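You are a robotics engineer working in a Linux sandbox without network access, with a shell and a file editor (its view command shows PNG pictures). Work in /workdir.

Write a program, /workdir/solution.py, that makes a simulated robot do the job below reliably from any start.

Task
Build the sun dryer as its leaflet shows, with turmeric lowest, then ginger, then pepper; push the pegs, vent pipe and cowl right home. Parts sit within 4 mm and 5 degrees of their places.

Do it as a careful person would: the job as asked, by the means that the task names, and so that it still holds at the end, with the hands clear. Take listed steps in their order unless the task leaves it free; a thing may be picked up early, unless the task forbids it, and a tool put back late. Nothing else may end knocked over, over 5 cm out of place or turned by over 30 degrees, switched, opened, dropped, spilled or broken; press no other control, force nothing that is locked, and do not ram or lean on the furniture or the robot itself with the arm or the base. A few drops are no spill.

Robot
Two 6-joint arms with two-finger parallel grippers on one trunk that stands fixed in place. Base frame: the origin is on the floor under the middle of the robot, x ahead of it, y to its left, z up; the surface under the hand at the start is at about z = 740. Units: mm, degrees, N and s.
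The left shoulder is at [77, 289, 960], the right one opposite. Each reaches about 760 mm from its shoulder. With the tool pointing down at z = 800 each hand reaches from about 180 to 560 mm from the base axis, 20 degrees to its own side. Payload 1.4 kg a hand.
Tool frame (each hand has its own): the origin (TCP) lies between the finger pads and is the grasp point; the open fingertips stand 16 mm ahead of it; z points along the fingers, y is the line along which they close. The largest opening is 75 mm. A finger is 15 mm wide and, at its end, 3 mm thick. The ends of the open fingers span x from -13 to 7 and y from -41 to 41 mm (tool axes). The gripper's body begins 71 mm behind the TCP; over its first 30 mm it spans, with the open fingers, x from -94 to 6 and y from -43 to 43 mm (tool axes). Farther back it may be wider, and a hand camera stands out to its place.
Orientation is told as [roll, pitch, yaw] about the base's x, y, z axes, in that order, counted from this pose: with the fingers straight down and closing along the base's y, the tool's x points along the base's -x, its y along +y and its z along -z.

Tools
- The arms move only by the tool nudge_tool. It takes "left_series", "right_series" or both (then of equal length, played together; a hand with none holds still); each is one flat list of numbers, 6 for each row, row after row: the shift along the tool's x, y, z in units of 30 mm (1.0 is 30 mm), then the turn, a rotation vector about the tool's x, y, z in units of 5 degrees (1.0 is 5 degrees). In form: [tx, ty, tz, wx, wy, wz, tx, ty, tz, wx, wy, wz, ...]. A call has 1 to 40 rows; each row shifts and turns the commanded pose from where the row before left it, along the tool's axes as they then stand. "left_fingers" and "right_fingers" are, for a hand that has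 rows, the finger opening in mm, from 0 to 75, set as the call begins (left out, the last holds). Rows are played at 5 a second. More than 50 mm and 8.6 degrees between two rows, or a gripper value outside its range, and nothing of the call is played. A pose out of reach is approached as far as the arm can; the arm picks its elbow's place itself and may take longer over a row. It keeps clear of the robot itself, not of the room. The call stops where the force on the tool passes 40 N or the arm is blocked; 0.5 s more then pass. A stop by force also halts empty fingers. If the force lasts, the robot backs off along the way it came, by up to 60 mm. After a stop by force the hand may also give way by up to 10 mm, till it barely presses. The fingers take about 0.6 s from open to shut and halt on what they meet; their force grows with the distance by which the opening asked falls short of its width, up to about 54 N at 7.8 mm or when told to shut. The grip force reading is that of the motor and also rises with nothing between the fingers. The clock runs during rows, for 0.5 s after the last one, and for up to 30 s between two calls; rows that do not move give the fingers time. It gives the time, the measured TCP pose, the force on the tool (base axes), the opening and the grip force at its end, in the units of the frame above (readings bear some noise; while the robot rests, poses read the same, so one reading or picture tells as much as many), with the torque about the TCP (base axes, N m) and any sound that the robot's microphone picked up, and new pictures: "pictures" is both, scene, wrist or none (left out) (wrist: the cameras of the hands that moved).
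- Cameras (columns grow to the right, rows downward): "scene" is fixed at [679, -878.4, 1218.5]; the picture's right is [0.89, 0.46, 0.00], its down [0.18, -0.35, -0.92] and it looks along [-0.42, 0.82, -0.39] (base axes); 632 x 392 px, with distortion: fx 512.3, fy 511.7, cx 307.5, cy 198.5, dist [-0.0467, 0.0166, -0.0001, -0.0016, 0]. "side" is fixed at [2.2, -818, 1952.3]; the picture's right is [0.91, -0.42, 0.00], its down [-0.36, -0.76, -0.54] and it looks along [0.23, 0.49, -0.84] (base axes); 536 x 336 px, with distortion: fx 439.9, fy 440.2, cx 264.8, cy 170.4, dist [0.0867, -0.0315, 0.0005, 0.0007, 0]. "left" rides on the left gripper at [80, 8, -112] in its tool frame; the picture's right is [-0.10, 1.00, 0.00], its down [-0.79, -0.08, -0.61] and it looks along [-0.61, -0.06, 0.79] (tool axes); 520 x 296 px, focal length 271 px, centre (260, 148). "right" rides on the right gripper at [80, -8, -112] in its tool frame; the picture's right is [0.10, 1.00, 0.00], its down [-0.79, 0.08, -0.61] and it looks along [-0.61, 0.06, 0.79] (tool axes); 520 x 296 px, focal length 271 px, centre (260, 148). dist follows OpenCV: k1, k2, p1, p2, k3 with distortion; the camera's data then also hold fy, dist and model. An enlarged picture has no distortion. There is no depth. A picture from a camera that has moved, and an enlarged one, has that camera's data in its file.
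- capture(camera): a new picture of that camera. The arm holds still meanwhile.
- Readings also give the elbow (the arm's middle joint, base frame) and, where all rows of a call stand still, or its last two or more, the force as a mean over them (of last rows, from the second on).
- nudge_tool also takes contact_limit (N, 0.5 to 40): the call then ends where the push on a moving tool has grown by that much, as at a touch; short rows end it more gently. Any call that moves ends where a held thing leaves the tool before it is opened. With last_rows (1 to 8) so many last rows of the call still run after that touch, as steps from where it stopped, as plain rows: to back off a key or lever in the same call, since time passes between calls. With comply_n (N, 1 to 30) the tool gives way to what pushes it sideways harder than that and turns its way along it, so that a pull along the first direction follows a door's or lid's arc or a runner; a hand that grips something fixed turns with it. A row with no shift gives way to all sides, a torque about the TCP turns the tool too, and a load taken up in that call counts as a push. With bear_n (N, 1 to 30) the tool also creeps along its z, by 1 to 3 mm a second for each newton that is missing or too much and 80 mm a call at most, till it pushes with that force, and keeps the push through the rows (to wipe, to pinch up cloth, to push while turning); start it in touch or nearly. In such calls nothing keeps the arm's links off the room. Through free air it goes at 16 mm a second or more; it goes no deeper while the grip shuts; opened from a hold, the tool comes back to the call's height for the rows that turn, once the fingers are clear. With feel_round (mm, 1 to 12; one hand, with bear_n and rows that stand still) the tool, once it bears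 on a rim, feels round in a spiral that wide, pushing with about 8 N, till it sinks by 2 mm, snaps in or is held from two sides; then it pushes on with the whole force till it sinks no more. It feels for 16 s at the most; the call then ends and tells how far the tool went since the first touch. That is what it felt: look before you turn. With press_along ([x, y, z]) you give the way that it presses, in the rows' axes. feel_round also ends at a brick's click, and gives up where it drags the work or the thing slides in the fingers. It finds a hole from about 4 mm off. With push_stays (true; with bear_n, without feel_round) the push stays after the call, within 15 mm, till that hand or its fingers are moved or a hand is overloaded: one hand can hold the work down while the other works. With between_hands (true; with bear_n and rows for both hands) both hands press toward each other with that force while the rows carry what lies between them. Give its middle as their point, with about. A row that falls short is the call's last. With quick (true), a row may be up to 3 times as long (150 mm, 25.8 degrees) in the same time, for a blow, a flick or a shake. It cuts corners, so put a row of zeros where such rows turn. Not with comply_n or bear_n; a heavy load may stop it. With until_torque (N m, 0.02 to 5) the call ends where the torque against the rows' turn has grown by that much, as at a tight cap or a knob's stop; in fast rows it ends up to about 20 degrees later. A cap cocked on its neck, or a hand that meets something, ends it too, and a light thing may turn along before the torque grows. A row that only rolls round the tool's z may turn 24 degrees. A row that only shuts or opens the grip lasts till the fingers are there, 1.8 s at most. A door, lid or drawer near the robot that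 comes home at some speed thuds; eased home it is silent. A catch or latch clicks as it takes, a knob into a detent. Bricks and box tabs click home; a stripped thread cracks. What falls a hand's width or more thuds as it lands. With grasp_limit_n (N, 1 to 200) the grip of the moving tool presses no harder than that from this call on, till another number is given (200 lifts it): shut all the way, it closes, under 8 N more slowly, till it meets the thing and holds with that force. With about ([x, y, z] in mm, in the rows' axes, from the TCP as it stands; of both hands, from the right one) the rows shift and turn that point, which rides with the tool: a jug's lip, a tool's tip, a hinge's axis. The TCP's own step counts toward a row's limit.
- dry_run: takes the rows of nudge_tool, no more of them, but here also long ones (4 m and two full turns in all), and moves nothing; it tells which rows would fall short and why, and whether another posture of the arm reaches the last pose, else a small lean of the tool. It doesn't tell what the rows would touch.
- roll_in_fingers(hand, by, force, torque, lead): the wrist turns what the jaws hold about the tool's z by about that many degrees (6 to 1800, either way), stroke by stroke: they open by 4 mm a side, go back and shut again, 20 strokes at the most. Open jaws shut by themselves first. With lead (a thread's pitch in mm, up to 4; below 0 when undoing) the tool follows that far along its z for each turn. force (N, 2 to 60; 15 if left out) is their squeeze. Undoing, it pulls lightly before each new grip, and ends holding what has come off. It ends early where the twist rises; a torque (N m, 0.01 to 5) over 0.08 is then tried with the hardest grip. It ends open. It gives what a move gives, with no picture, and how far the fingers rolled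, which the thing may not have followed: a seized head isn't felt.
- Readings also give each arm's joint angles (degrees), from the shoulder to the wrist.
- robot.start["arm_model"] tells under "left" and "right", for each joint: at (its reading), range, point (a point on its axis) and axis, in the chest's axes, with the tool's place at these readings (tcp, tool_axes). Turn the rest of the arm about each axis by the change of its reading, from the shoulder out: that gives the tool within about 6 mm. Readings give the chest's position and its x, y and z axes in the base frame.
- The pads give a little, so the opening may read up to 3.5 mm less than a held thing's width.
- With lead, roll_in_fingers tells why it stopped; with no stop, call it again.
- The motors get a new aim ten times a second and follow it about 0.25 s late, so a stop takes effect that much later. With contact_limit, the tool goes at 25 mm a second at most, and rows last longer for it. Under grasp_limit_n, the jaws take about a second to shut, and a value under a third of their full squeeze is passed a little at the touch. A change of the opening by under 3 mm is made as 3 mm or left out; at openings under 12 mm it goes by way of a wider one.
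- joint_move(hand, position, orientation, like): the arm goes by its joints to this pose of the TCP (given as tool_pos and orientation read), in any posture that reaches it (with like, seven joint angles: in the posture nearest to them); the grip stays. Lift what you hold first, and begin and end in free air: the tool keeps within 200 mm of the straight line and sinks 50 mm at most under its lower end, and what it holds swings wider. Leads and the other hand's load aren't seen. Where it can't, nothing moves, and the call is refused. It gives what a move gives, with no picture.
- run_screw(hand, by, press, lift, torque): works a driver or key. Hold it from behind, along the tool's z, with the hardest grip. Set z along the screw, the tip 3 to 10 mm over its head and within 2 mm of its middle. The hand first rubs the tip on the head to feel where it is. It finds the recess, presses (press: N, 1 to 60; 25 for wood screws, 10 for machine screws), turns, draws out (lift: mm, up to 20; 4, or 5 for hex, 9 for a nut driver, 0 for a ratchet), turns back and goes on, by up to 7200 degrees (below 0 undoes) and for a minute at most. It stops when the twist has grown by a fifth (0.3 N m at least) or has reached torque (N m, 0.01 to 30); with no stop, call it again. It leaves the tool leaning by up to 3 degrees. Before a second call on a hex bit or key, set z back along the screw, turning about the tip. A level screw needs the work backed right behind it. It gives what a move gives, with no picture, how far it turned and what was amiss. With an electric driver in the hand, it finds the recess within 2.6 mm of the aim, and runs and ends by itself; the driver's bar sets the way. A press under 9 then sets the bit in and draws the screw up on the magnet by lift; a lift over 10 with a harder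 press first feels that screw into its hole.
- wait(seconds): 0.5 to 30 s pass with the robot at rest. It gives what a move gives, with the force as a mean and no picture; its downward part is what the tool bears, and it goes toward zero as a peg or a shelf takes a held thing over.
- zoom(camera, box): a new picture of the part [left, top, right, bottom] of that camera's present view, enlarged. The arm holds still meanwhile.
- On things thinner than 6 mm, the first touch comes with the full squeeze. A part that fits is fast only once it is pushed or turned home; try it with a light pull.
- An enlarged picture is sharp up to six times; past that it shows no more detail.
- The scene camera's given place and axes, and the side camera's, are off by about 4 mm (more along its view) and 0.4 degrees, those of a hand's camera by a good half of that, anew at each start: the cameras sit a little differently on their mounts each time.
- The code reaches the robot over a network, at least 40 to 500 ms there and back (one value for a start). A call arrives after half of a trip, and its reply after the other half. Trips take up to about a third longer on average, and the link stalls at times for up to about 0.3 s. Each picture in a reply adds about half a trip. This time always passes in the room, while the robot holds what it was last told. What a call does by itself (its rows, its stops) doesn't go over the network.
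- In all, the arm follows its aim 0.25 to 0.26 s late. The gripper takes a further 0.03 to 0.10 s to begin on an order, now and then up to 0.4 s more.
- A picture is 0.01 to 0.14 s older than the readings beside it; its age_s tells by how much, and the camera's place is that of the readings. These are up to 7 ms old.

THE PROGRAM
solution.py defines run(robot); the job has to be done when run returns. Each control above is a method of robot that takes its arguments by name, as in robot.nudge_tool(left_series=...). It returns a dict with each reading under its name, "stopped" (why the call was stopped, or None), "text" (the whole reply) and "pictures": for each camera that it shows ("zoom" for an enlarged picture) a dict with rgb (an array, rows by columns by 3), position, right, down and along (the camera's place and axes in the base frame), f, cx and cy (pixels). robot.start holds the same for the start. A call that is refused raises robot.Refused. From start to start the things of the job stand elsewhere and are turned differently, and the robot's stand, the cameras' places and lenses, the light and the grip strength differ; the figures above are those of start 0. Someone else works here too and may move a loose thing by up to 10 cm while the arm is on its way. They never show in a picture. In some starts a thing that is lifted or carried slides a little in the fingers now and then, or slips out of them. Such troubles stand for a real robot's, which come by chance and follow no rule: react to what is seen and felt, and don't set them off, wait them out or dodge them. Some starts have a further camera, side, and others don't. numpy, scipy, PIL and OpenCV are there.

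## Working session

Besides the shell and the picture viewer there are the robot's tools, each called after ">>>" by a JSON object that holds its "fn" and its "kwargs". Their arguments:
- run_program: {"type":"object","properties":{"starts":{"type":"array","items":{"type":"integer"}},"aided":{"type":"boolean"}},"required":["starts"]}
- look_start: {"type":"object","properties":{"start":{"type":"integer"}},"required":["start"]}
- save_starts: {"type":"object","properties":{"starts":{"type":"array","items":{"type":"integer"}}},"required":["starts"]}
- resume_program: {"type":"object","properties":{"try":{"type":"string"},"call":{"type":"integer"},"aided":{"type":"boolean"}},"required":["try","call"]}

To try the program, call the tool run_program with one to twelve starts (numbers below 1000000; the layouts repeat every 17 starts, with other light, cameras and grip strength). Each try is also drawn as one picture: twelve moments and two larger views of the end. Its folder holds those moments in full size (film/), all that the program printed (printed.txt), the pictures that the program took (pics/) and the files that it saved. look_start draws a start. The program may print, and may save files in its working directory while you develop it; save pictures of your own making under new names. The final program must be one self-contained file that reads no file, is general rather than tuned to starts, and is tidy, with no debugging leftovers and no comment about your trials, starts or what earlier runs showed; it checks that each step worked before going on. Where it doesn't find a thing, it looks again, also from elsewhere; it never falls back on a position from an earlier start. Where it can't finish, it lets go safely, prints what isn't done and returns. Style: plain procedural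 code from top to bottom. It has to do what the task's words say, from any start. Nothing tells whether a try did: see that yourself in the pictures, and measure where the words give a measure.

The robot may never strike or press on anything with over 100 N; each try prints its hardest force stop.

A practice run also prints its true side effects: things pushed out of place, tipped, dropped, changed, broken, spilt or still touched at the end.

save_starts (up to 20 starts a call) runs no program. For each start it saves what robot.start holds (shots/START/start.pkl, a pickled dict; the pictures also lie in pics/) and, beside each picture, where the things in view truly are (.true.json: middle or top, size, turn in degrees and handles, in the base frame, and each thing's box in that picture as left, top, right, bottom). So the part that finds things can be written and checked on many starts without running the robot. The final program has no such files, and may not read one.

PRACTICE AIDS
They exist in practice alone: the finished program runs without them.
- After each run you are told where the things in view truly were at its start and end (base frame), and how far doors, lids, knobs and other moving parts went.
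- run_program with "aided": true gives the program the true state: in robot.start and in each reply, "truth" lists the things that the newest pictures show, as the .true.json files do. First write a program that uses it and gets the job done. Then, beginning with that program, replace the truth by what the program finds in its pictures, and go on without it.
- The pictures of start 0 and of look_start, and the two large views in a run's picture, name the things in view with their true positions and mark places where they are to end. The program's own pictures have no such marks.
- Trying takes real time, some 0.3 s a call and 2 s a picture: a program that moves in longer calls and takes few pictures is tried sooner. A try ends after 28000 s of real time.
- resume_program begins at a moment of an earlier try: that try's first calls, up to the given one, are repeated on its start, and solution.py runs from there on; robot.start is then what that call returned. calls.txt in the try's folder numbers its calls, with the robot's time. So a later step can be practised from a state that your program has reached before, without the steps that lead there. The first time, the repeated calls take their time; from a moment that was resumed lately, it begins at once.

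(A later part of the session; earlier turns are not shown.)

```bash
cd /workdir && cat src/10_frames* src/20_models* src/30_filter*
```

```text
"""Builds the sun dryer: sides, back panel, three trays, front pane, roof, pegs, vent pipe and cowl.

Every part has a solid model whose edges are fitted to the pictures. One Kalman filter holds the poses of the
parts together with the errors of the arms and cameras, so each look also calibrates the robot. For each step the
program searches for a grasp that is reachable and clear both where the part lies and where it goes, carries it
there, looks again, puts it in by feel and checks the result.

Units are mm and degrees. Poses are 4 x 4 matrices; small errors are twists (shift in mm, turn in radians).
"""
import itertools

import cv2
import numpy as np
from scipy.sparse.csgraph import dijkstra
from scipy.spatial import ConvexHull
from scipy.spatial.transform import Rotation

cv2.setNumThreads(1)

HANDS = ('left', 'right')
OTHER = {'left': 'right', 'right': 'left'}
SIDE = {'left': 1.0, 'right': -1.0}
TABLE = 740.0
RNG = np.random.default_rng(0)
W = {}  # all that is known about the robot and the bench


# ---------------------------------------------------------------- frames

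def shift(x=0.0, y=0.0, z=0.0):
    T = np.zeros(np.broadcast(x, y, z).shape + (4, 4)) + np.eye(4)
    T[..., 0, 3], T[..., 1, 3], T[..., 2, 3] = x, y, z
    return T


def turn(axis, degrees):
    i, j = {'x': (1, 2), 'y': (2, 0), 'z': (0, 1)}[axis]
    a = np.radians(degrees)
    T = np.zeros(np.shape(a) + (4, 4)) + np.eye(4)
    T[..., i, i] = T[..., j, j] = np.cos(a)
    T[..., j, i] = np.sin(a)
    T[..., i, j] = -np.sin(a)
    return T


def inv(T):
    out = np.zeros(T.shape) + np.eye(4)
    out[..., :3, :3] = np.swapaxes(T[..., :3, :3], -1, -2)
    out[..., :3, 3:] = -out[..., :3, :3] @ T[..., :3, 3:]
    return out


def apply(T, points):
    """Points (N, 3) carried by one pose or by a stack of poses."""
    return np.atleast_2d(points) @ np.swapaxes(T[..., :3, :3], -1, -2) + T[..., None, :3, 3]


def from_twist(x):
    x = np.asarray(x, float)
    T = shift(x[..., 0], x[..., 1], x[..., 2])
    T[..., :3, :3] = Rotation.from_rotvec(x[..., 3:]).as_matrix()
    return T


def to_twist(T):
    return np.concatenate([T[..., :3, 3], Rotation.from_matrix(T[..., :3, :3]).as_rotvec()], -1)


def adjoint(T):
    A = np.zeros((6, 6))
    A[:3, :3] = A[3:, 3:] = T[:3, :3]
    A[:3, 3:] = np.cross(T[:3, 3], T[:3, :3].T).T
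    return A


def spread(mm, degrees):
    """Covariance of a twist from its standard deviations."""
    return np.diag(np.r_[np.broadcast_to(mm, 3), np.radians(np.broadcast_to(degrees, 3))] ** 2)


def apart(A, B):
    """Distance and angle between two poses."""
    x = to_twist(inv(A) @ B)
    return np.linalg.norm(x[..., :3], axis=-1), np.degrees(np.linalg.norm(x[..., 3:], axis=-1))


def heading(T):
    return np.degrees(np.arctan2(T[..., 1, 0], T[..., 0, 0]))


def between(A, B, count):
    """Poses on the straight way from A (left out) to B."""
    return A @ from_twist(np.linspace(0, 1, count + 1)[1:, None] * to_twist(inv(A) @ B))


DOWN = turn('y', 180)  # the tool with its fingers straight down


# ---------------------------------------------------------------- arms

JOINT_MIN = np.array([-100.0, -70.0, 24.0, -88.0, 8.0, -118.0])
JOINT_MAX = np.array([125.0, 110.0, 170.0, 88.0, 172.0, 118.0])
UPPER_ARM, FOREARM, ELBOW_RISE, WRIST = 264.0, 245.0, 60.0, 74.0
TOOL_REACH, TOOL_OFFSET, SHOULDER = 166.3, 44.0, 20.0
LINK_MASSES = ((1, 1.5, (0, 0, 140)), (2, 1.0, (120, 0, 55)), (3, 0.45, (60, 0, 30)))
HAND_MASSES = ((4, 0.4, (-44, 0, -150)), (5, 0.7, (-40, 0, -85)))


def nominal_mount(hand):
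    return shift(60, 300 * SIDE[hand], 960)


def link_frames(hand, q, mount):
    """Frames of the turret, upper arm, forearm, two wrist links and the tool."""
    s = SIDE[hand]
    turret = mount @ turn('z', -s * q[..., 0])
    upper = turret @ shift(SHOULDER) @ turn('y', q[..., 1])
    fore = upper @ shift(z=UPPER_ARM) @ turn('y', q[..., 2] - 90)
    pitch = fore @ shift(FOREARM, 0, ELBOW_RISE) @ turn('y', q[..., 3])
    swing = pitch @ shift(WRIST) @ turn('z', s * (q[..., 4] - 90))
    tool = swing @ turn('x', -s * q[..., 5]) @ shift(TOOL_REACH, 0, -TOOL_OFFSET) @ turn('y', 90)
    return turret, upper, fore, pitch, swing, tool


def solve_joints(hand, T, mount):
    """Joint angles for tool poses; nan where a pose is out of reach."""
    s = SIDE[hand]
    T = inv(mount) @ T
    wrist = T[..., :3, 3] - TOOL_OFFSET * T[..., :3, 0] - TOOL_REACH * T[..., :3, 2]
    azimuth = np.degrees(np.arctan2(wrist[..., 1], wrist[..., 0]))
    R = turn('z', -azimuth) @ T
    swing = np.degrees(np.arcsin(np.clip(R[..., 1, 2], -1, 1)))
    pitch = np.degrees(np.arctan2(-R[..., 2, 2], R[..., 0, 2]))
    rest = turn('z', -swing) @ turn('y', -pitch) @ R
    roll = np.degrees(np.arctan2(rest[..., 2, 1], rest[..., 1, 1]))
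    out = np.hypot(wrist[..., 0], wrist[..., 1]) - SHOULDER - WRIST * np.cos(np.radians(pitch))
    up = wrist[..., 2] + WRIST * np.sin(np.radians(pitch))
    fore = np.hypot(FOREARM, ELBOW_RISE)
    cosine = (out ** 2 + up ** 2 - UPPER_ARM ** 2 - fore ** 2) / (2 * UPPER_ARM * fore)
    bend = np.where(np.abs(cosine) <= 1, np.arccos(np.clip(cosine, -1, 1)), np.nan)
    lean = np.degrees(np.arctan2(out, up) - np.arctan2(fore * np.sin(bend), UPPER_ARM + fore * np.cos(bend)))
    elbow = np.degrees(bend + np.arctan2(ELBOW_RISE, FOREARM))
    return np.stack([-s * azimuth, lean, elbow, (pitch - lean - elbow + 270) % 360 - 180, 90 + s * swing, -s * roll], -1)


def joint_axes(hand, frames):
    """A point on each joint's axis, and the axis."""
    s = SIDE[hand]
    turret, upper, fore, pitch, swing, tool = frames
    points = np.array([T[:3, 3] for T in (turret, upper, fore, pitch, swing, swing)])
    return points, np.array([-s * turret[:3, 2], upper[:3, 1], fore[:3, 1], pitch[:3, 1], s * swing[:3, 2], -s * tool[:3, 2]])


def gravity_torques(hand, q, load):
    """Torque of the weights about each joint (N m); load is the held mass and its place in the tool."""
    frames = link_frames(hand, q, np.eye(4))
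    points, axes = joint_axes(hand, frames)
    masses = [(k, kg, apply(frames[k], at)[0]) for k, kg, at in LINK_MASSES]
    masses += [(k, kg, apply(frames[5], at)[0]) for k, kg, at in HAND_MASSES + ((5, *load),)]
    torques = np.zeros(6)
    for k, kg, at in masses:
        arm = at - points
        torques[:k + 1] += ((arm[:, 0] * axes[:, 1] - arm[:, 1] * axes[:, 0]) * kg * 9.81e-3)[:k + 1]
    return torques
# ---------------------------------------------------------------- solid models

COLOURS = {'table': (175, 175, 165), 'slate': (75, 74, 80), 'pine': (215, 172, 115), 'teak': (170, 105, 60),
           'black': (42, 42, 44), 'peg': (95, 48, 42), 'metal': (175, 175, 175), 'hole': (35, 28, 24),
           'spice': (105, 100, 90), 'robot': (50, 48, 46), 'paper': (205, 195, 180)}
MATERIALS = list(COLOURS)
MIRRORING = [MATERIALS.index('metal'), MATERIALS.index('table')]  # edges between these are faint and go either way
LOG_COLOURS = np.log(np.array(list(COLOURS.values()), float) + 20)


def box(x0, x1, y0, y1, z0, z1):
    return np.array([(x, y, z) for x in (x0, x1) for y in (y0, y1) for z in (z0, z1)], float)


def prism(outline, low, high, axis):
    return np.array([np.insert(np.array(p, float), axis, w) for w in (low, high) for p in outline])


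def lathe(*profile):
    angles = np.arange(32) * np.pi / 16
    return np.array([(r * np.cos(a), r * np.sin(a), z) for r, z in profile for a in angles])


def mirrored(solids, axis):
    flip = np.where(np.arange(3) == axis, -1.0, 1.0)
    return solids + [(material, corners * flip) for material, corners in solids]


def make_model(solids, boxes=(), kg=0.0, turns=1):
    """solids are convex (material, corners); boxes (limits, then the radius of upright edges) serve collision checks.

    turns is the model's symmetry about z: 1, 2, or 0 for a round thing."""
    planes, owner, edges, corners = [], [], [], []
    for index, (_, points) in enumerate(solids):
        hull = ConvexHull(points)
        face = (np.abs(hull.equations[:, None] - hull.equations).max(2) < 1e-5).argmax(1)
        for triangle, own, neighbours in zip(hull.simplices + len(corners), face, face[hull.neighbors]):
            edges += [np.delete(triangle, k) for k in range(3) if own < neighbours[k]]
        planes += list(hull.equations[np.unique(face)])
        owner += [index] * len(np.unique(face))
        corners += list(points)
    corners = np.array(corners)
    middle = (corners.min(0) + corners.max(0)) / 2
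    boxes = np.array([(*limits, 0)[:7] for limits in boxes], float)
    return dict(solids=solids, planes=np.array(planes), owner=np.array(owner), edges=np.array(edges), corners=corners,
                first=np.searchsorted(owner, np.arange(len(solids))), middle=middle, kg=kg, turns=turns,
                materials=np.array([MATERIALS.index(material) for material, _ in solids]),
                radius=np.linalg.norm(corners - middle, axis=1).max(), boxes=boxes)


def base_model():
    end = ('pine', prism([(70.6, 20), (79, 20), (79, 40), (73, 40), (70.6, 36)], 72, 88.5, 0))
    slot = [('pine', prism([(88.5, 20), (98, 20), (98, 40), (90.9, 40), (88.5, 36)], -79, 79, 1)),
            ('pine', prism([(62, 20), (71.5, 20), (71.5, 36), (69.1, 40), (62, 40)], -48, 48, 1))] + mirrored([end], 1)
    return make_model([('slate', box(-119.5, 119.5, -84.5, 84.5, 0, 19.6))] + mirrored(slot, 0),
                      [(-120, 120, -85, 85, 0, 20), (62, 98, -79, 79, 20, 40), (-98, -62, -79, 79, 20, 40)], 2.0, 2)


def side_model():
    """The board lies about x = 0, with its runners toward +x."""
    solids = [('teak', box(-8, 1, -70, 70, 0, 125)), ('teak', box(1, 8, -54.2, 54.2, 0, 125)),
              ('teak', np.vstack([box(-8, 8, -18, 18, 125, 155.5), box(-5, 5, -15, 15, 159, 160)])),
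              ('hole', box(-8.05, 8.05, -4, 4, 140, 148))] + mirrored([('teak', box(1, 8, 61.8, 70, 0, 125))], 1)
    for z in RUNNERS:
        solids.append(('pine', prism([(-52, z - 5), (52, z - 5), (52, z - 3), (46, z), (-46, z), (-52, z - 3)], 8, 18, 0)))
    return make_model(solids, [(-8, 8, -70, 70, 0, 125), (-8, 8, -18, 18, 125, 160)]
                      + [(8, 18, -52, 52, z - 5, z) for z in RUNNERS], 0.21)


def panel_model(glazed):
    edge = [(75, 0), (78, 4), (78, 120), (75, 124)]
    if glazed:
        solids = mirrored([('pine', prism(edge + [(66, 124), (66, 0)], -3, 3, 1))], 0)
        solids += [('pine', box(-66, 66, -3, 3, 0, 12)), ('pine', box(-66, 66, -3, 3, 112, 124))]
    else:
        solids = [('black', prism(edge + [(-x, z) for x, z in edge], -3, 3, 1))]
    return make_model(solids, [(-78, 78, -3, 3, 0, 124)], 0.08, 2)


def tray_model():
    end = ('pine', prism([(62.5, -49), (67.5, -49), (70.5, -42), (70.5, 42), (67.5, 49), (62.5, 49)], 0, 18, 2))
    solids = mirrored([end], 0) + mirrored([('pine', box(-62.5, 62.5, 42.4, 49, 0, 18))], 1)
    boxes = [(-70.5, 70.5, -49, 49, 0, 6), (-70.5, 70.5, -49, -42.4, 0, 18), (-70.5, 70.5, 42.4, 49, 0, 18),
             (-70.5, -62.5, -49, 49, 0, 18), (62.5, 70.5, -49, 49, 0, 18)]
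    return make_model(solids + [('spice', box(-62.5, 62.5, -42.4, 42.4, 0, 3))], boxes, 0.06, 2)


def roof_model():
    end = [('teak', box(88.8, 115, -62, 62, 0, 12)), ('teak', box(62, 71.2, -62, 62, 0, 12))]
    end += mirrored([('teak', box(71.2, 88.8, 18.8, 62, 0, 12))], 1)
    solids = mirrored(end, 0) + mirrored([('teak', box(-115, 115, 62, 80, 0, 12))], 1)
    solids += [('teak', box(-22, 22, -62, 62, 0, 12)), ('metal', lathe((19, 12), (19, 28))),
               ('hole', lathe((14, 27), (14, 28.05)))]
    return make_model(solids, [(-115, 115, -80, 80, 0, 12), (-19, 19, -19, 19, 12, 28, 19)], 0.28, 2)


def peg_model():
    """The axis is x, with the tip toward +x and the underside of the head at x = 0."""
    shaft = np.vstack([box(-0.2, 22.1, -3.35, 3.35, -3.35, 3.35), box(29.1, 29.2, -1.8, 1.8, -1.8, 1.8)])
    return make_model([('peg', box(-17.8, -0.2, -6.8, 6.8, -6.8, 6.8)), ('peg', shaft)],
                      [(-18, 0, -7, 7, -7, 7), (0, 29, -3.5, 3.5, -3.5, 3.5)], 0.005)


def pipe_model():
    """The axis is z, with the narrow end at z = 0."""
    solids = [('black', lathe((14.6, 13.9), (14.6, 53.2), (13.9, 54))), ('black', lathe((10.4, 0), (12, 3.6), (12, 13.9))),
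              ('hole', lathe((8.9, -0.05), (8.9, 1))), ('hole', lathe((11.5, 53), (11.5, 54.05)))]
    return make_model(solids, [(-14.6, 14.6, -14.6, 14.6, 0, 54, 14.6)], 0.02, 0)


def cowl_model():
    solids = [('metal', lathe((24, 13), (24, 21), (1.6, 29.1))), ('metal', lathe((18.4, 0), (18.4, 10.2))),
              ('hole', lathe((15, 10), (15, 13)))]
    return make_model(solids, [(-24, 24, -24, 24, 13, 23, 24), (-18.5, 18.5, -18.5, 18.5, 0, 29, 18.5)], 0.03, 0)


def holder_model():
    solids = [('pine', box(-110, 110, -70, 70, 0, 12))]
    for x, gap in ((-85, 9), (-25, 9), (35, 4), (85, 4)):
        solids += [('pine', box(x + gap, x + gap + 8, -60, 60, 12, 32)), ('pine', box(x - gap - 8, x - gap, -60, 60, 12, 32))]
    return make_model(solids, [(-110, 110, -70, 70, 0, 32)])


def leaflet_model():
    """x runs up the sheet and z out of its face. Of the print, only the dryer's view from above is drawn."""
    solids = [('paper', box(4, 301, -210, 210, -3, 0)), ('teak', box(16, 85, -169, -73, 0, 0.05))]
    solids += [('paper', box(24, 76, y - 16, y, 0, 0.1)) for y in (-96, -130)]
    return make_model(solids, [(0, 304, -212, 212, -120, 0)])


def hand_model(gap):
    g = gap / 2
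    blade = np.array([(x, g + y, z) for z, front, thick in ((16, -5, 3), (-37, -45, 20), (-59, -45, 27))
                      for x in (front, 7) for y in (0, thick)], float)
    heel = prism([(-45, -37), (-93, -54), (-93, -59), (-45, -59)], g, g + 27, 1)
    return make_model(mirrored([('robot', blade), ('robot', heel)], 1) + [('robot', box(-96, 8, -50 - g / 2, 50 + g / 2, -90, -59))])


RUNNERS = (30, 62, 94)
SHELF = shift(160, 0, 859)  # the front edge of the robot's own shelf, on which its arms stand
MODELS = {'base': base_model(), 'side': side_model(), 'back': panel_model(False), 'pane': panel_model(True),
          'tray': tray_model(), 'roof': roof_model(), 'peg': peg_model(), 'pipe': pipe_model(), 'cowl': cowl_model(),
          'holder': holder_model(), 'leaflet': leaflet_model(),
          'shelf': make_model([('robot', box(-245, 0, -433, 433, -65, 0))], [(-245, 1.5, -435, 435, -66, 1)])}
TRAYS = ('turmeric', 'ginger', 'pepper')
KIND = {'base': 'base', 'holder': 'holder', 'leaflet': 'leaflet', 'side 1': 'side', 'side 2': 'side', 'back': 'back',
        'pane': 'pane', 'turmeric': 'tray', 'ginger': 'tray', 'pepper': 'tray', 'roof': 'roof', 'peg 1': 'peg',
        'peg 2': 'peg', 'pipe': 'pipe', 'cowl': 'cowl', 'rack': 'rack', 'shelf': 'shelf'}
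IN_HOLDER = {'side 1': shift(-85, 0, 12), 'side 2': shift(-25, 0, 12) @ turn('z', 180),
             'back': shift(35, 0, 12) @ turn('z', 90), 'pane': shift(85, 0, 12) @ turn('z', 90)}
MODELS['rack'] = make_model(MODELS['holder']['solids'] + [
    (material, apply(T, corners)) for name, T in IN_HOLDER.items() for material, corners in MODELS[KIND[name]]['solids']])
# How each thing can rest on the bench, the usual way first.
REST_POSES = {kind: [np.eye(4)] for kind in MODELS}
REST_POSES.update(peg=[shift(-5.5, 0, 7)], leaflet=[turn('y', -62)],
                  pipe=[shift(27, 0, 14.6) @ turn('y', -90), np.eye(4), shift(z=54) @ turn('y', 180)])


def model_of(name):
    return MODELS[KIND[name]]


def lookalikes(name, T):
    """A pose and, for things whose ends or faces are hard to tell apart from afar, the same turned round."""
    turned = {'pipe': shift(z=54) @ turn('x', 180), 'peg': shift(11) @ turn('z', 180), 'side': turn('z', 180)}
    return [T, T @ turned[KIND[name]]] if KIND[name] in turned else [T]
# ---------------------------------------------------------------- the filter

# An arm's errors: six joint offsets, the give of joints 2 to 6 (degrees per N m), and two backlash widths.
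ARM_MEAN = np.array([0, 0, 0, 0, 0, 0, 0.04, 0.02, 0.31, 0.47, 0.47, 0.13, 0.12])
ARM_SPREAD = np.array([0.5, 0.5, 0.5, 3.5, 2.0, 2.0, 0.02, 0.04, 0.08, 0.15, 0.2, 0.03, 0.03])
TOOL_SLACK = spread(0.3, 0.05)


def allocate(count):
    start = len(W['x'])
    W['x'] = np.r_[W['x'], np.zeros(count)]
    W['P'] = np.pad(W['P'], (0, count))
    return slice(start, start + count)


def put(name, parent, pose, cov):
    """Starts the estimate of a frame afresh: its pose in its parent and the covariance in its own axes."""
    at = W['nodes'][name]['at'] if name in W['nodes'] else allocate(6)
    W['nodes'][name] = dict(parent=parent, pose=from_twist(to_twist(pose)), at=at)
    W['x'][at] = W['P'][at] = W['P'][:, at] = 0
    W['P'][at, at] = cov


def loosen(name, cov):
    at = W['nodes'][name]['at']
    W['P'][at, at] += cov


def level_spread(name, pose, mm, degrees):
    """Covariance, in its own axes, of a thing that may have slid and turned on a level surface."""
    A = adjoint(pose)
    A[:3, 3:] = 0
    cov = A.T @ spread((mm, mm, 0.15), (0.08, 0.08, degrees)) @ A
    return without_spin(name, cov)


def without_spin(name, cov):
    if model_of(name)['turns'] == 0:
        cov = cov.copy()
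        cov[5] = cov[:, 5] = 0
        cov[5, 5] = 1e-8
    return cov


def start_filter(start):
    W.update(x=np.zeros(0), P=np.zeros((0, 0)), nodes={}, arms={}, state={}, cameras={}, held=dict.fromkeys(HANDS))
    for hand in HANDS:
        W['arms'][hand] = allocate(len(ARM_MEAN))
        W['x'][W['arms'][hand]] = ARM_MEAN
        put('mount ' + hand, None, nominal_mount(hand) @ turn('y', -0.6), np.eye(6))
        put(hand, 'arm', np.eye(4), TOOL_SLACK)
    put('shelf', None, SHELF, spread((7, 4, 1), (0.1, 0.1, 0.3)))
    take_readings(start)
    W.update(aim={hand: W['state'][hand]['read'] for hand in HANDS}, trail=dict.fromkeys(HANDS, np.zeros(6)))
    for camera in HANDS + ('scene',):
        picture = start['pictures'][camera]
        pose = shift(*picture['position'])
        pose[:3, :3] = Rotation.from_matrix(np.transpose([picture['right'], picture['down'], picture['along']])).as_matrix()
        if camera in HANDS:
            put('eye ' + camera, camera, inv(W['state'][camera]['read']) @ pose, np.eye(6))
        else:
            put('eye ' + camera, None, pose, np.eye(6))
        W['cameras'][camera] = dict(f=picture['f'], cx=picture['cx'], cy=picture['cy'], size=picture['rgb'].shape[1::-1])
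    forget_calibration()


def forget_calibration():
    """Keeps the estimates of the robot's errors but gives them their full uncertainty."""
    blocks = [(W['arms'][hand], np.diag(ARM_SPREAD ** 2)) for hand in HANDS]
    blocks += [(W['nodes']['mount ' + hand]['at'], spread((15, 5, 5), (0.3, 0.45, 0.05))) for hand in HANDS]
    blocks += [(W['nodes']['eye ' + camera]['at'], spread((1.5, 1.5, 2.5), 0.2) if camera in HANDS else spread((4, 4, 7), 0.4))
               for camera in W['cameras']]
    for at, cov in blocks:
        W['P'][at] = W['P'][:, at] = 0
        W['P'][at, at] = cov


def take_readings(reply):
    for hand in HANDS:
        if hand + '_tool_pos' not in reply:
            continue
        roll, pitch, yaw = reply[hand + '_orientation']
        read = shift(*reply[hand + '_tool_pos']) @ turn('z', yaw) @ turn('y', pitch) @ turn('x', roll) @ DOWN
        coarse = np.delete(reply[hand + '_joint angles'], 2)
        q = solve_joints(hand, read, nominal_mount(hand))
        if not np.abs(q - coarse).max() < 1:
            q = coarse
        old = W['state'].get(hand, dict(q=q, play=0.0))
        set_state(hand, dict(read=read, q=q, play=turret_play(old, q), gap=reply[hand + '_finger_gap'],
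                             force=np.array(reply[hand + '_ft_force'])))


def turret_play(state, q):
    """Where the first joint stands in its backlash, from -1 to 1, after a move to q."""
    return np.clip(state['play'] - (q[0] - state['q'][0]) / ARM_MEAN[11], -1, 1)


def set_state(hand, state):
    if hand in W['state'] and np.abs(state['q'] - W['state'][hand]['q']).max() > 3:
        put(hand, 'arm', np.eye(4), TOOL_SLACK)
    elif hand in W['state'] and np.abs(state['q'] - W['state'][hand]['q']).max() > 0.2:
        loosen(hand, TOOL_SLACK / 4)
    W['state'][hand] = state


def error_terms(hand, q, play):
    """The matrix that turns an arm's error figures into the errors of its six joints."""
    name = W['held'][hand]
    load = (model_of(name)['kg'], apply(W['nodes'][name]['pose'], model_of(name)['middle'])[0]) if name else (0.0, (0, 0, 0))
    torques = gravity_torques(hand, q, load)
    return np.column_stack([np.eye(6), np.diag(torques)[:, 1:], np.eye(6)[0] * play, np.tanh(torques / 0.05)])


def true_joints(hand):
    state = W['state'][hand]
    return state['q'] + error_terms(hand, state['q'], state['play']) @ W['x'][W['arms'][hand]]


def locate(name):
    """A frame's pose, and how its twist in the world depends on the filter's state."""
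    node = W['nodes'][name]
    if node['parent'] is None:
        T, J = np.eye(4), np.zeros((6, len(W['x'])))
    elif node['parent'] == 'arm':
        state = W['state'][name]
        if 'terms' not in state or state['load'] != W['held'][name]:
            state.update(terms=error_terms(name, state['q'], state['play']), load=W['held'][name])
        mount, J = locate('mount ' + name)
        frames = link_frames(name, state['q'] + state['terms'] @ W['x'][W['arms'][name]], mount)
        points, axes = joint_axes(name, frames)
        J[:, W['arms'][name]] = np.radians(np.hstack([np.cross(points, axes), axes]).T) @ state['terms']
        T = frames[5]
    else:
        T, J = locate(node['parent'])
    T = T @ node['pose'] @ from_twist(W['x'][node['at']])
    J[:, node['at']] += adjoint(T)
    return T, J


def pose(name):
    return locate(name)[0]


def relative(name, frame):
    """Pose of one frame in another, and its derivative in the former's axes."""
    (A, JA), (B, JB) = locate(name), locate(frame)
    return inv(B) @ A, adjoint(inv(A)) @ (JA - JB)


def doubt(name, frame):
    """Largest standard deviation (mm) of the corners of a thing, as seen from another frame."""
    G = relative(name, frame)[1]
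    corners = model_of(name)['corners']
    corners = box(*np.column_stack([corners.min(0), corners.max(0)]).ravel())
    moves = np.array([adjoint(shift(*-corner))[:3] @ G for corner in corners])
    return np.sqrt(np.linalg.eigvalsh(moves @ W['P'] @ np.swapaxes(moves, 1, 2)).max())


def fuse(name, frame, seen, info, pull, floor):
    """Takes in that a thing was seen at a pose in a frame; info and pull are the fit's normal equations there."""
    soften = np.linalg.inv(np.eye(6) + info @ floor)
    info, pull = soften @ info, soften @ pull
    before = W['x'].copy()
    for _ in range(3):
        expected, G = relative(name, frame)
        gain = W['P'] @ G.T @ np.linalg.inv(np.eye(6) + info @ G @ W['P'] @ G.T)
        W['x'] = before + gain @ (info @ (to_twist(inv(expected) @ seen) + G @ (W['x'] - before)) + pull)
    P = W['P'] - gain @ info @ G @ W['P']
    W['P'] = (P + P.T) / 2
```

```bash
cd /workdir && cat src/40_vision* src/45_looking*
```

```text
# ---------------------------------------------------------------- fitting models to pictures

LIGHT_AND_HUE = np.array([[0.33, 0.34, 0.33], [1.0, 0.0, -1.0]], np.float32).T
HAND_MODELS = {}


def make_picture(camera, data):
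    """A picture without distortion, with the state of the arms when it was taken."""
    rgb = np.ascontiguousarray(data['rgb'])
    if 'dist' in data:
        K = np.array([[data['f'], 0, data['cx'] - 0.5], [0, data['fy'], data['cy'] - 0.5], [0, 0, 1]])
        square = K.copy()
        square[1, 1] = data['f']
        rgb = cv2.undistort(rgb, K, np.asarray(data['dist'], float), None, square)
    return dict(camera=camera, eye='eye ' + camera, rgb=rgb, f=data['f'], cx=data['cx'], cy=data['cy'],
                size=rgb.shape[1::-1], state=dict(W['state']))


def layer(picture, key):
    """Filtered versions of a picture; only those of the last one used are kept."""
    if W.get('layers', {}).get('of') is not picture:
        smooth = cv2.GaussianBlur(picture['rgb'].astype(np.float32), (0, 0), 0.6)
        W['layers'] = {'of': picture, 'smooth': smooth, 'log': np.log(smooth + 20)}
    layers = W['layers']
    if key not in layers:
        blurred = cv2.GaussianBlur(layers['log'] @ LIGHT_AND_HUE, (0, 0), key)
        slopes = np.dstack([cv2.Sobel(blurred, -1, 1, 0), cv2.Sobel(blurred, -1, 0, 1)]) * (key + 0.4) * 0.31
        layers[key] = slopes
    return layers[key]


def sample(image, uv, method=cv2.INTER_LINEAR, border=cv2.BORDER_CONSTANT):
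    uv = uv.astype(np.float32)
    return cv2.remap(image, uv[..., 0], uv[..., 1], method, borderMode=border)


def project(lens, points):
    return points[..., :2] / np.maximum(points[..., 2:], 1) * lens['f'] + (lens['cx'] - 0.5, lens['cy'] - 0.5)


def rays_through(lens, uv):
    return np.column_stack([(uv - (lens['cx'] - 0.5, lens['cy'] - 0.5)) / lens['f'], np.ones(len(uv))])


def within(lens, uv, margin):
    return (uv > margin).all(-1) & (uv < np.subtract(lens['size'], margin + 1)).all(-1)


def cast(solids, rays, shrink=0.0, faces=True):
    """Depth, material and normal where rays from the origin meet a list of (model, pose)."""
    depth, material, normal = np.full(len(rays), np.inf), np.zeros(len(rays), int), np.zeros((len(rays), 3))
    unit = rays / np.linalg.norm(rays, axis=1)[:, None]
    for model, T in solids:
        middle = apply(T, model['middle'])[0]
        near = np.flatnonzero(middle @ middle - np.maximum(unit @ middle, 0) ** 2 < model['radius'] ** 2)
        if not len(near):
            continue
        normals = model['planes'][:, :3] @ T[:3, :3].T
        heights = (normals @ T[:3, 3] - model['planes'][:, 3] - shrink).astype(np.float32)
        slopes = rays[near].astype(np.float32) @ normals.T.astype(np.float32) + np.float32(1e-12)
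        cuts = heights / slopes
        entries = np.where(slopes < 0, cuts, -np.inf)
        entry = np.maximum.reduceat(entries, model['first'], 1)
        entry[(entry > np.minimum.reduceat(np.where(slopes > 0, cuts, np.inf), model['first'], 1)) | (entry <= 0)] = np.inf
        solid, hit = entry.argmin(1), entry.min(1)
        first = hit < depth[near]
        depth[near[first]] = hit[first]
        if faces:
            material[near[first]] = model['materials'][solid[first]]
            normal[near[first]] = normals[np.where(model['owner'] == solid[first, None], entries[first], -np.inf).argmax(1)]
    return depth, material, normal


def stage(camera, leave_out=()):
    """All that may hide something from a camera, in the camera's frame."""
    to_camera = inv(pose('eye ' + camera))
    solids = [(model_of(name), to_camera @ pose(name)) for name in W['things'] if name not in leave_out]
    balls = []
    for hand in HANDS:
        gap = round(W['state'][hand]['gap'])
        if gap not in HAND_MODELS:
            HAND_MODELS[gap] = hand_model(gap)
        solids.append((HAND_MODELS[gap], to_camera @ pose(hand)))
        if hand != camera:
            centres, radii = arm_balls(hand, true_joints(hand))
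            balls.append(np.column_stack([apply(to_camera, centres), radii]))
    return dict(solids=solids, balls=np.vstack(balls), up=to_camera[:3, 2], to_camera=to_camera)


def behind_balls(points, balls):
    distance = np.linalg.norm(points, axis=1)
    along = np.clip(points @ balls[:, :3].T / distance[:, None], 0, distance[:, None])
    return ((balls[:, :3] ** 2).sum(1) - 2 * along * (points @ balls[:, :3].T) / distance[:, None] + along ** 2
            < balls[:, 3] ** 2).any(1)


def in_sight(points, solids, balls):
    depth = cast(solids, points / points[:, 2:], 0.04, False)[0]
    return (depth > points[:, 2] - 0.02) & ~behind_balls(points, balls)


def subset(samples, keep):
    return {key: values[keep] for key, values in samples.items()}


def edge_samples(lens, model, T, scene, count=450):
    """Points along those edges of a model that should show, with the step in colour expected across them."""
    corners = apply(T, model['corners'])
    edges = model['edges'][(corners[model['edges'], 2] > 15).all(1)]
    a, b = project(lens, corners[edges[:, 0]]), project(lens, corners[edges[:, 1]])
    length = np.linalg.norm(b - a, axis=1)
    pitch = np.clip(np.minimum(length, 500).sum() / count / 3, 2.5, 9)
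    number = np.where(length > 1, np.clip(np.round(length / pitch), 1, 150), 0).astype(int)
    edge = np.repeat(np.arange(len(edges)), number)
    part = ((np.arange(len(edge)) - np.repeat(np.cumsum(number) - number, number) + 0.5) / number[edge])[:, None]
    points = model['corners'][edges[edge, 0]] * (1 - part) + model['corners'][edges[edge, 1]] * part
    direction = (b - a)[edge] / length[edge, None]
    samples = dict(point=points, uv=project(lens, apply(T, points)), normal=direction[:, ::-1] * (-1, 1),
                   weight=np.minimum(length[edge] / number[edge] / min(pitch, 4), 1))
    samples = subset(samples, within(lens, samples['uv'], 3))
    solids = scene['solids'] + [(model, T)]
    samples = subset(samples, in_sight(apply(T, samples['point']), solids, scene['balls']))
    sides = []
    for offset in (-0.8, 0.8):
        rays = rays_through(lens, samples['uv'] + offset * samples['normal'])
        depth, material, normal = cast(solids, rays)
        normal[np.isinf(depth)] = scene['up']
        light = 0.55 + 0.45 * np.maximum(normal @ scene['up'], -0.2)
        sides.append((rays * np.minimum(depth, 1e4)[:, None], material, normal, LOG_COLOURS[material] + np.log(light)[:, None]))
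    (point0, material0, normal0, colour0), (point1, material1, normal1, colour1) = sides
    samples['shiny'] = np.isin(material0, MIRRORING) & np.isin(material1, MIRRORING)
    samples['step'] = np.where(samples['shiny'][:, None], 0.3, colour1 - colour0)
    gap = np.abs(((point1 - point0) * normal0).sum(1))
    samples['worth'] = samples['weight'] * np.clip(np.linalg.norm(samples['step'], axis=1), 0.1, 0.6) / 0.6
    return subset(samples, (material0 != material1) | ((normal0 * normal1).sum(1) < 0.9) | (gap > 4))


def sample_slopes(lens, samples, T):
    """How far each sample moves across its edge (px) for a twist of the model."""
    points, normal = apply(T, samples['point']), samples['normal']
    g = lens['f'] / points[:, 2:] * np.column_stack([normal, -(normal * points[:, :2]).sum(1) / points[:, 2]]) @ T[:3, :3]
    return np.hstack([g, np.cross(samples['point'], g)])


def nearby_edges(picture, samples, reach):
    """For each sample, the offsets of the picture's edges across it and how well each suits the expected step."""
    offsets = np.arange(-reach - 1, reach + 1.01, 0.5)
    across = samples['uv'][:, None] + offsets[:, None] * samples['normal'][:, None]
    along = (samples['normal'][:, ::-1] * (1, -1))[:, None]
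    colours = sum(sample(layer(picture, 'smooth'), across + k * along, cv2.INTER_CUBIC, cv2.BORDER_REPLICATE)
                  for k in (-1.3, 0, 1.3)) / 3
    steps = colours[:, 2:] - colours[:, :-2]
    size = np.linalg.norm(steps, axis=2)
    before, here, after = size[:, :-2], size[:, 1:-1], size[:, 2:]
    place = offsets[2:-2] + 0.25 * (before - after) / np.minimum(before - 2 * here + after, -1e-6)
    steps = (steps / (colours[:, 1:-1] + 20))[:, 1:-1]
    strength, expected = np.linalg.norm(steps, axis=2), np.linalg.norm(samples['step'], axis=1)[:, None]
    likeness = (steps * samples['step'][:, None]).sum(2) / (strength * expected + 1e-6)
    sure = np.clip(expected / 0.5, 0, 1) * ~samples['shiny'][:, None]
    suits = strength ** 2 / (strength ** 2 + (0.03 + 0.06 * sure) ** 2) * (1 - 0.85 * sure * (1 - np.clip(0.3 + likeness, 0, 1)))
    suits *= (here > before) & (here >= after)
    best = np.argsort(-suits, 1)[:, :4]
    return np.take_along_axis(place, best, 1), np.take_along_axis(suits, best, 1)


def agreement(picture, samples, poses, blur):
    """How well the picture's slopes, blurred, agree with the samples, for each of many poses."""
    slopes = sample(layer(picture, blur), project(picture, apply(poses, samples['point'])))
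    expected = samples['step'] @ LIGHT_AND_HUE
    expected /= np.linalg.norm(expected, axis=1)[:, None] + 0.1
    expected = np.hstack([expected * samples['normal'][:, :1], expected * samples['normal'][:, 1:]]).astype(np.float32)
    steps = np.einsum('hnc,nc->hn', slopes, expected) / 0.3
    return np.tanh(np.where(samples['shiny'], 4 * np.abs(steps), steps)) @ samples['worth'] / samples['worth'].sum()


def search_poses(picture, samples, T, cov):
    """A few poses within the covariance that suit the picture, found from coarse to fine."""
    samples = subset(samples, RNG.permutation(len(samples['uv']))[:200])
    J = sample_slopes(picture, samples, T)
    metric, info = J.T @ J / len(J), np.linalg.inv(cov)
    width = np.sqrt(np.trace(metric @ cov))
    tries = RNG.standard_normal((int(np.clip(60 * width, 300, 1500)), 6)) @ np.linalg.cholesky(cov).T
    tries[0] = 0
    for blur in [b for b in (8, 8, 5, 5, 3, 3, 2, 2, 1.2, 1.2) if b < max(0.6 * width, 1.3)]:
        score = agreement(picture, samples, T @ from_twist(tries), blur) - 0.004 * ((tries @ info) * tries).sum(1)
        tries, best = tries[np.argsort(-score)[:200]], []
        while len(tries) and len(best) < 15:
            best.append(tries[0])
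            tries = tries[(((tries - best[-1]) @ metric) * (tries - best[-1])).sum(1) > blur ** 2 / 2]
        best = np.array(best)
        steps = RNG.standard_normal((300, 6)) @ np.linalg.cholesky(np.linalg.inv(info + 4 * metric / blur ** 2)).T
        tries = np.vstack([best, best[(len(best) * RNG.random(300) ** 2).astype(int)] + steps])
    return T @ from_twist(best[:2])


def refine(picture, samples, T, expected, cov, widths):
    """Moves a pose until its edges lie on the picture's. Gives the pose, the share that matches and the normal equations."""
    samples = dict(samples, uv=project(picture, apply(T, samples['point'])))
    place, suits = nearby_edges(picture, samples, int(2 * widths[0] + 1))
    J, prior, x = sample_slopes(picture, samples, T), np.linalg.inv(cov), np.zeros(6)
    home = prior @ to_twist(inv(T) @ expected)
    for width in widths:
        share = suits * np.exp(-0.5 * ((place - (J @ x)[:, None]) / width) ** 2)
        total = share.sum(1)
        weight = samples['weight'] * total / (total + 0.15) / max(width, 1.0) ** 2
        info, pull = (J.T * weight) @ J, J.T @ (weight * (share * place).sum(1) / (total + 1e-12))
        x = np.linalg.solve(info + prior, pull + home)
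    match = np.minimum(share.max(1) / 0.5, 1) @ samples['worth'] / samples['worth'].sum()
    return dict(pose=T @ from_twist(x), match=match, info=info, pull=pull - info @ x, worth=samples['worth'].sum())


def fit_model(picture, model, T, cov, scene, least=12):
    """The best fit of a model near a pose in the camera, or None where too little of it shows."""
    samples = edge_samples(picture, model, T, scene)
    if samples['worth'].sum() < least:
        return None
    J = sample_slopes(picture, samples, T)
    width = np.sqrt(np.trace(J.T @ J @ cov) / len(J))
    starts = [T] + (list(search_poses(picture, samples, T, cov)) if width > 1.5 else [])
    fits = [refine(picture, samples, start, T, cov, (1.6, 1.4, 1.2, 1.0, 0.9, 0.8)) for start in starts]
    fit = max(fits, key=lambda f: f['match'])
    if np.abs(J @ to_twist(inv(T) @ fit['pose'])).max() > 2.5:
        samples = edge_samples(picture, model, fit['pose'], scene)
        if samples['worth'].sum() < least:
            return None
    return dict(refine(picture, samples, fit['pose'], T, cov, (1.0, 0.8, 0.7, 0.7, 0.7)), width=width)


def fit_thing(picture, name, least=12):
    T, G = relative(name, picture['eye'])
    cov = G @ W['P'] @ G.T + without_spin(name, spread(0.25, 0.05))
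    return fit_model(picture, model_of(name), T, cov, stage(picture['camera'], [name]), least)


def accept(picture, name, fit):
    """Hands a fit to the filter, allowing for the errors of the model itself."""
    T = fit['pose']
    sight = T[:3, :3].T @ T[:3, 3]
    floor = spread(0.15, 0.07)
    floor[:3, :3] += np.outer(sight, sight) * (0.15 / model_of(name)['radius']) ** 2
    fuse(name, picture['eye'], T, fit['info'], fit['pull'], floor)
# ---------------------------------------------------------------- looking

GOOD_MATCH = 0.62
FINEST = 5.0  # pixels per mm; larger pictures show details that the models lack


def outline(name):
    corners = model_of(name)['corners']
    return apply(pose(name), box(*np.column_stack([corners.min(0), corners.max(0)]).ravel()))


def snapshot(camera, points=None):
    """A new picture; with points in the world, enlarged to the part that shows them. None if they are out of view."""
    lens = W['cameras'][camera]
    size = np.array(lens['size'], float)
    if points is not None:
        points = apply(inv(pose('eye ' + camera)), points)
        uv = project(lens, points)
        low, high = np.clip(uv.min(0) - 6, 0, size), np.clip(uv.max(0) + 6, 0, size)
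        if (high - low).min() < 10:
            return None
        part = size * max(((high - low) / size).max(), 1 / 6, lens['f'] / max(points[:, 2].min(), 1) / FINEST)
        if part[0] < 0.85 * size[0]:
            corner = np.clip((low + high - part) / 2, 0, size - part)
            reply = control('zoom', camera=camera, box=np.round(np.r_[corner, corner + part]).astype(int).tolist())
            return make_picture(camera, reply['pictures']['zoom'])
    return make_picture(camera, control('capture', camera=camera)['pictures'][camera])


def study(picture, names):
    """Fits things to a picture, the best known first. Gives the fits of those that should show."""
    fits = []
    note_picture(picture, names)  # DEV
    for name in sorted(names, key=lambda name: doubt(name, picture['eye'])) if picture else ():
        fit = fit_thing(picture, name)
        if fit:
            fits.append(fit)
            note_fit(picture, name, fit)  # DEV
            if fit['match'] > GOOD_MATCH:
                accept(picture, name, fit)
    return fits


def study_together(pictures, name, spreads):
    """Fits one thing to several pictures and gives the matches.

    It tries each picture first, and each added covariance, till all fit well. A later covariance has to fit clearly better."""
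    before, results = (W['x'], W['P']), []
    for (k, cov), first in itertools.product(enumerate(spreads), range(len(pictures))):
        W['x'], W['P'] = before[0].copy(), before[1].copy()
        loosen(name, cov)
        fits = [fit for picture in pictures[first:] + pictures[:first] for fit in study(picture, [name])]
        matches = [fit['match'] for fit in fits]
        results.append((sum((fit['match'] - 0.45) * np.sqrt(fit['worth']) for fit in fits) - 1.8 * k, matches, W['x'], W['P']))
        if min(matches, default=1) > 0.75:
            break
    _, matches, W['x'], W['P'] = max(results, key=lambda result: result[0], default=(0, [], *before))
    return matches


def share_seen(camera, points, leave_out):
    scene = stage(camera, leave_out)
    points = apply(scene['to_camera'], points)
    shown = (points[:, 2] > 20) & within(W['cameras'][camera], project(W['cameras'][camera], points), 5)
    return in_sight(points[shown], scene['solids'], scene['balls']).sum() / len(points)


def find_view(hand, points, leave_out, distances):
    """Joint angles from which a hand's camera sees many of the points, or None."""
    eye, count, state = W['nodes']['eye ' + hand]['pose'], 600, W['state'][hand]
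    T = (turn('z', RNG.uniform(0, 360, count)) @ turn('y', RNG.uniform(0, 70, count))
         @ turn('z', RNG.uniform(0, 360, count)) @ DOWN @ eye)
    distance = RNG.uniform(*distances, count)
    T[:, :3, 3] = points.mean(0) - distance[:, None] * (T[:, :3, :3] @ (0, -0.26, 0.97))
    q = joints_for(hand, T @ inv(eye))
    usable = (joint_room(hand, q) > 4) & (clearance(hand, q, gripper_balls(state['gap']), obstacles(hand)) > 28)
    effort = distance / 1500 + np.linalg.norm((q - true_joints(hand)) * JOINT_WEIGHTS, axis=1) / 1500
    errors, scores = true_joints(hand) - state['q'], {}
    for k in np.flatnonzero(usable)[:25]:
        W['state'][hand] = dict(q=q[k] - errors, play=0.0, gap=state['gap'])
        scores[k] = share_seen(hand, points, leave_out) - effort[k]
    W['state'][hand] = state
    return q[max(scores, key=scores.get)] if scores else None
```

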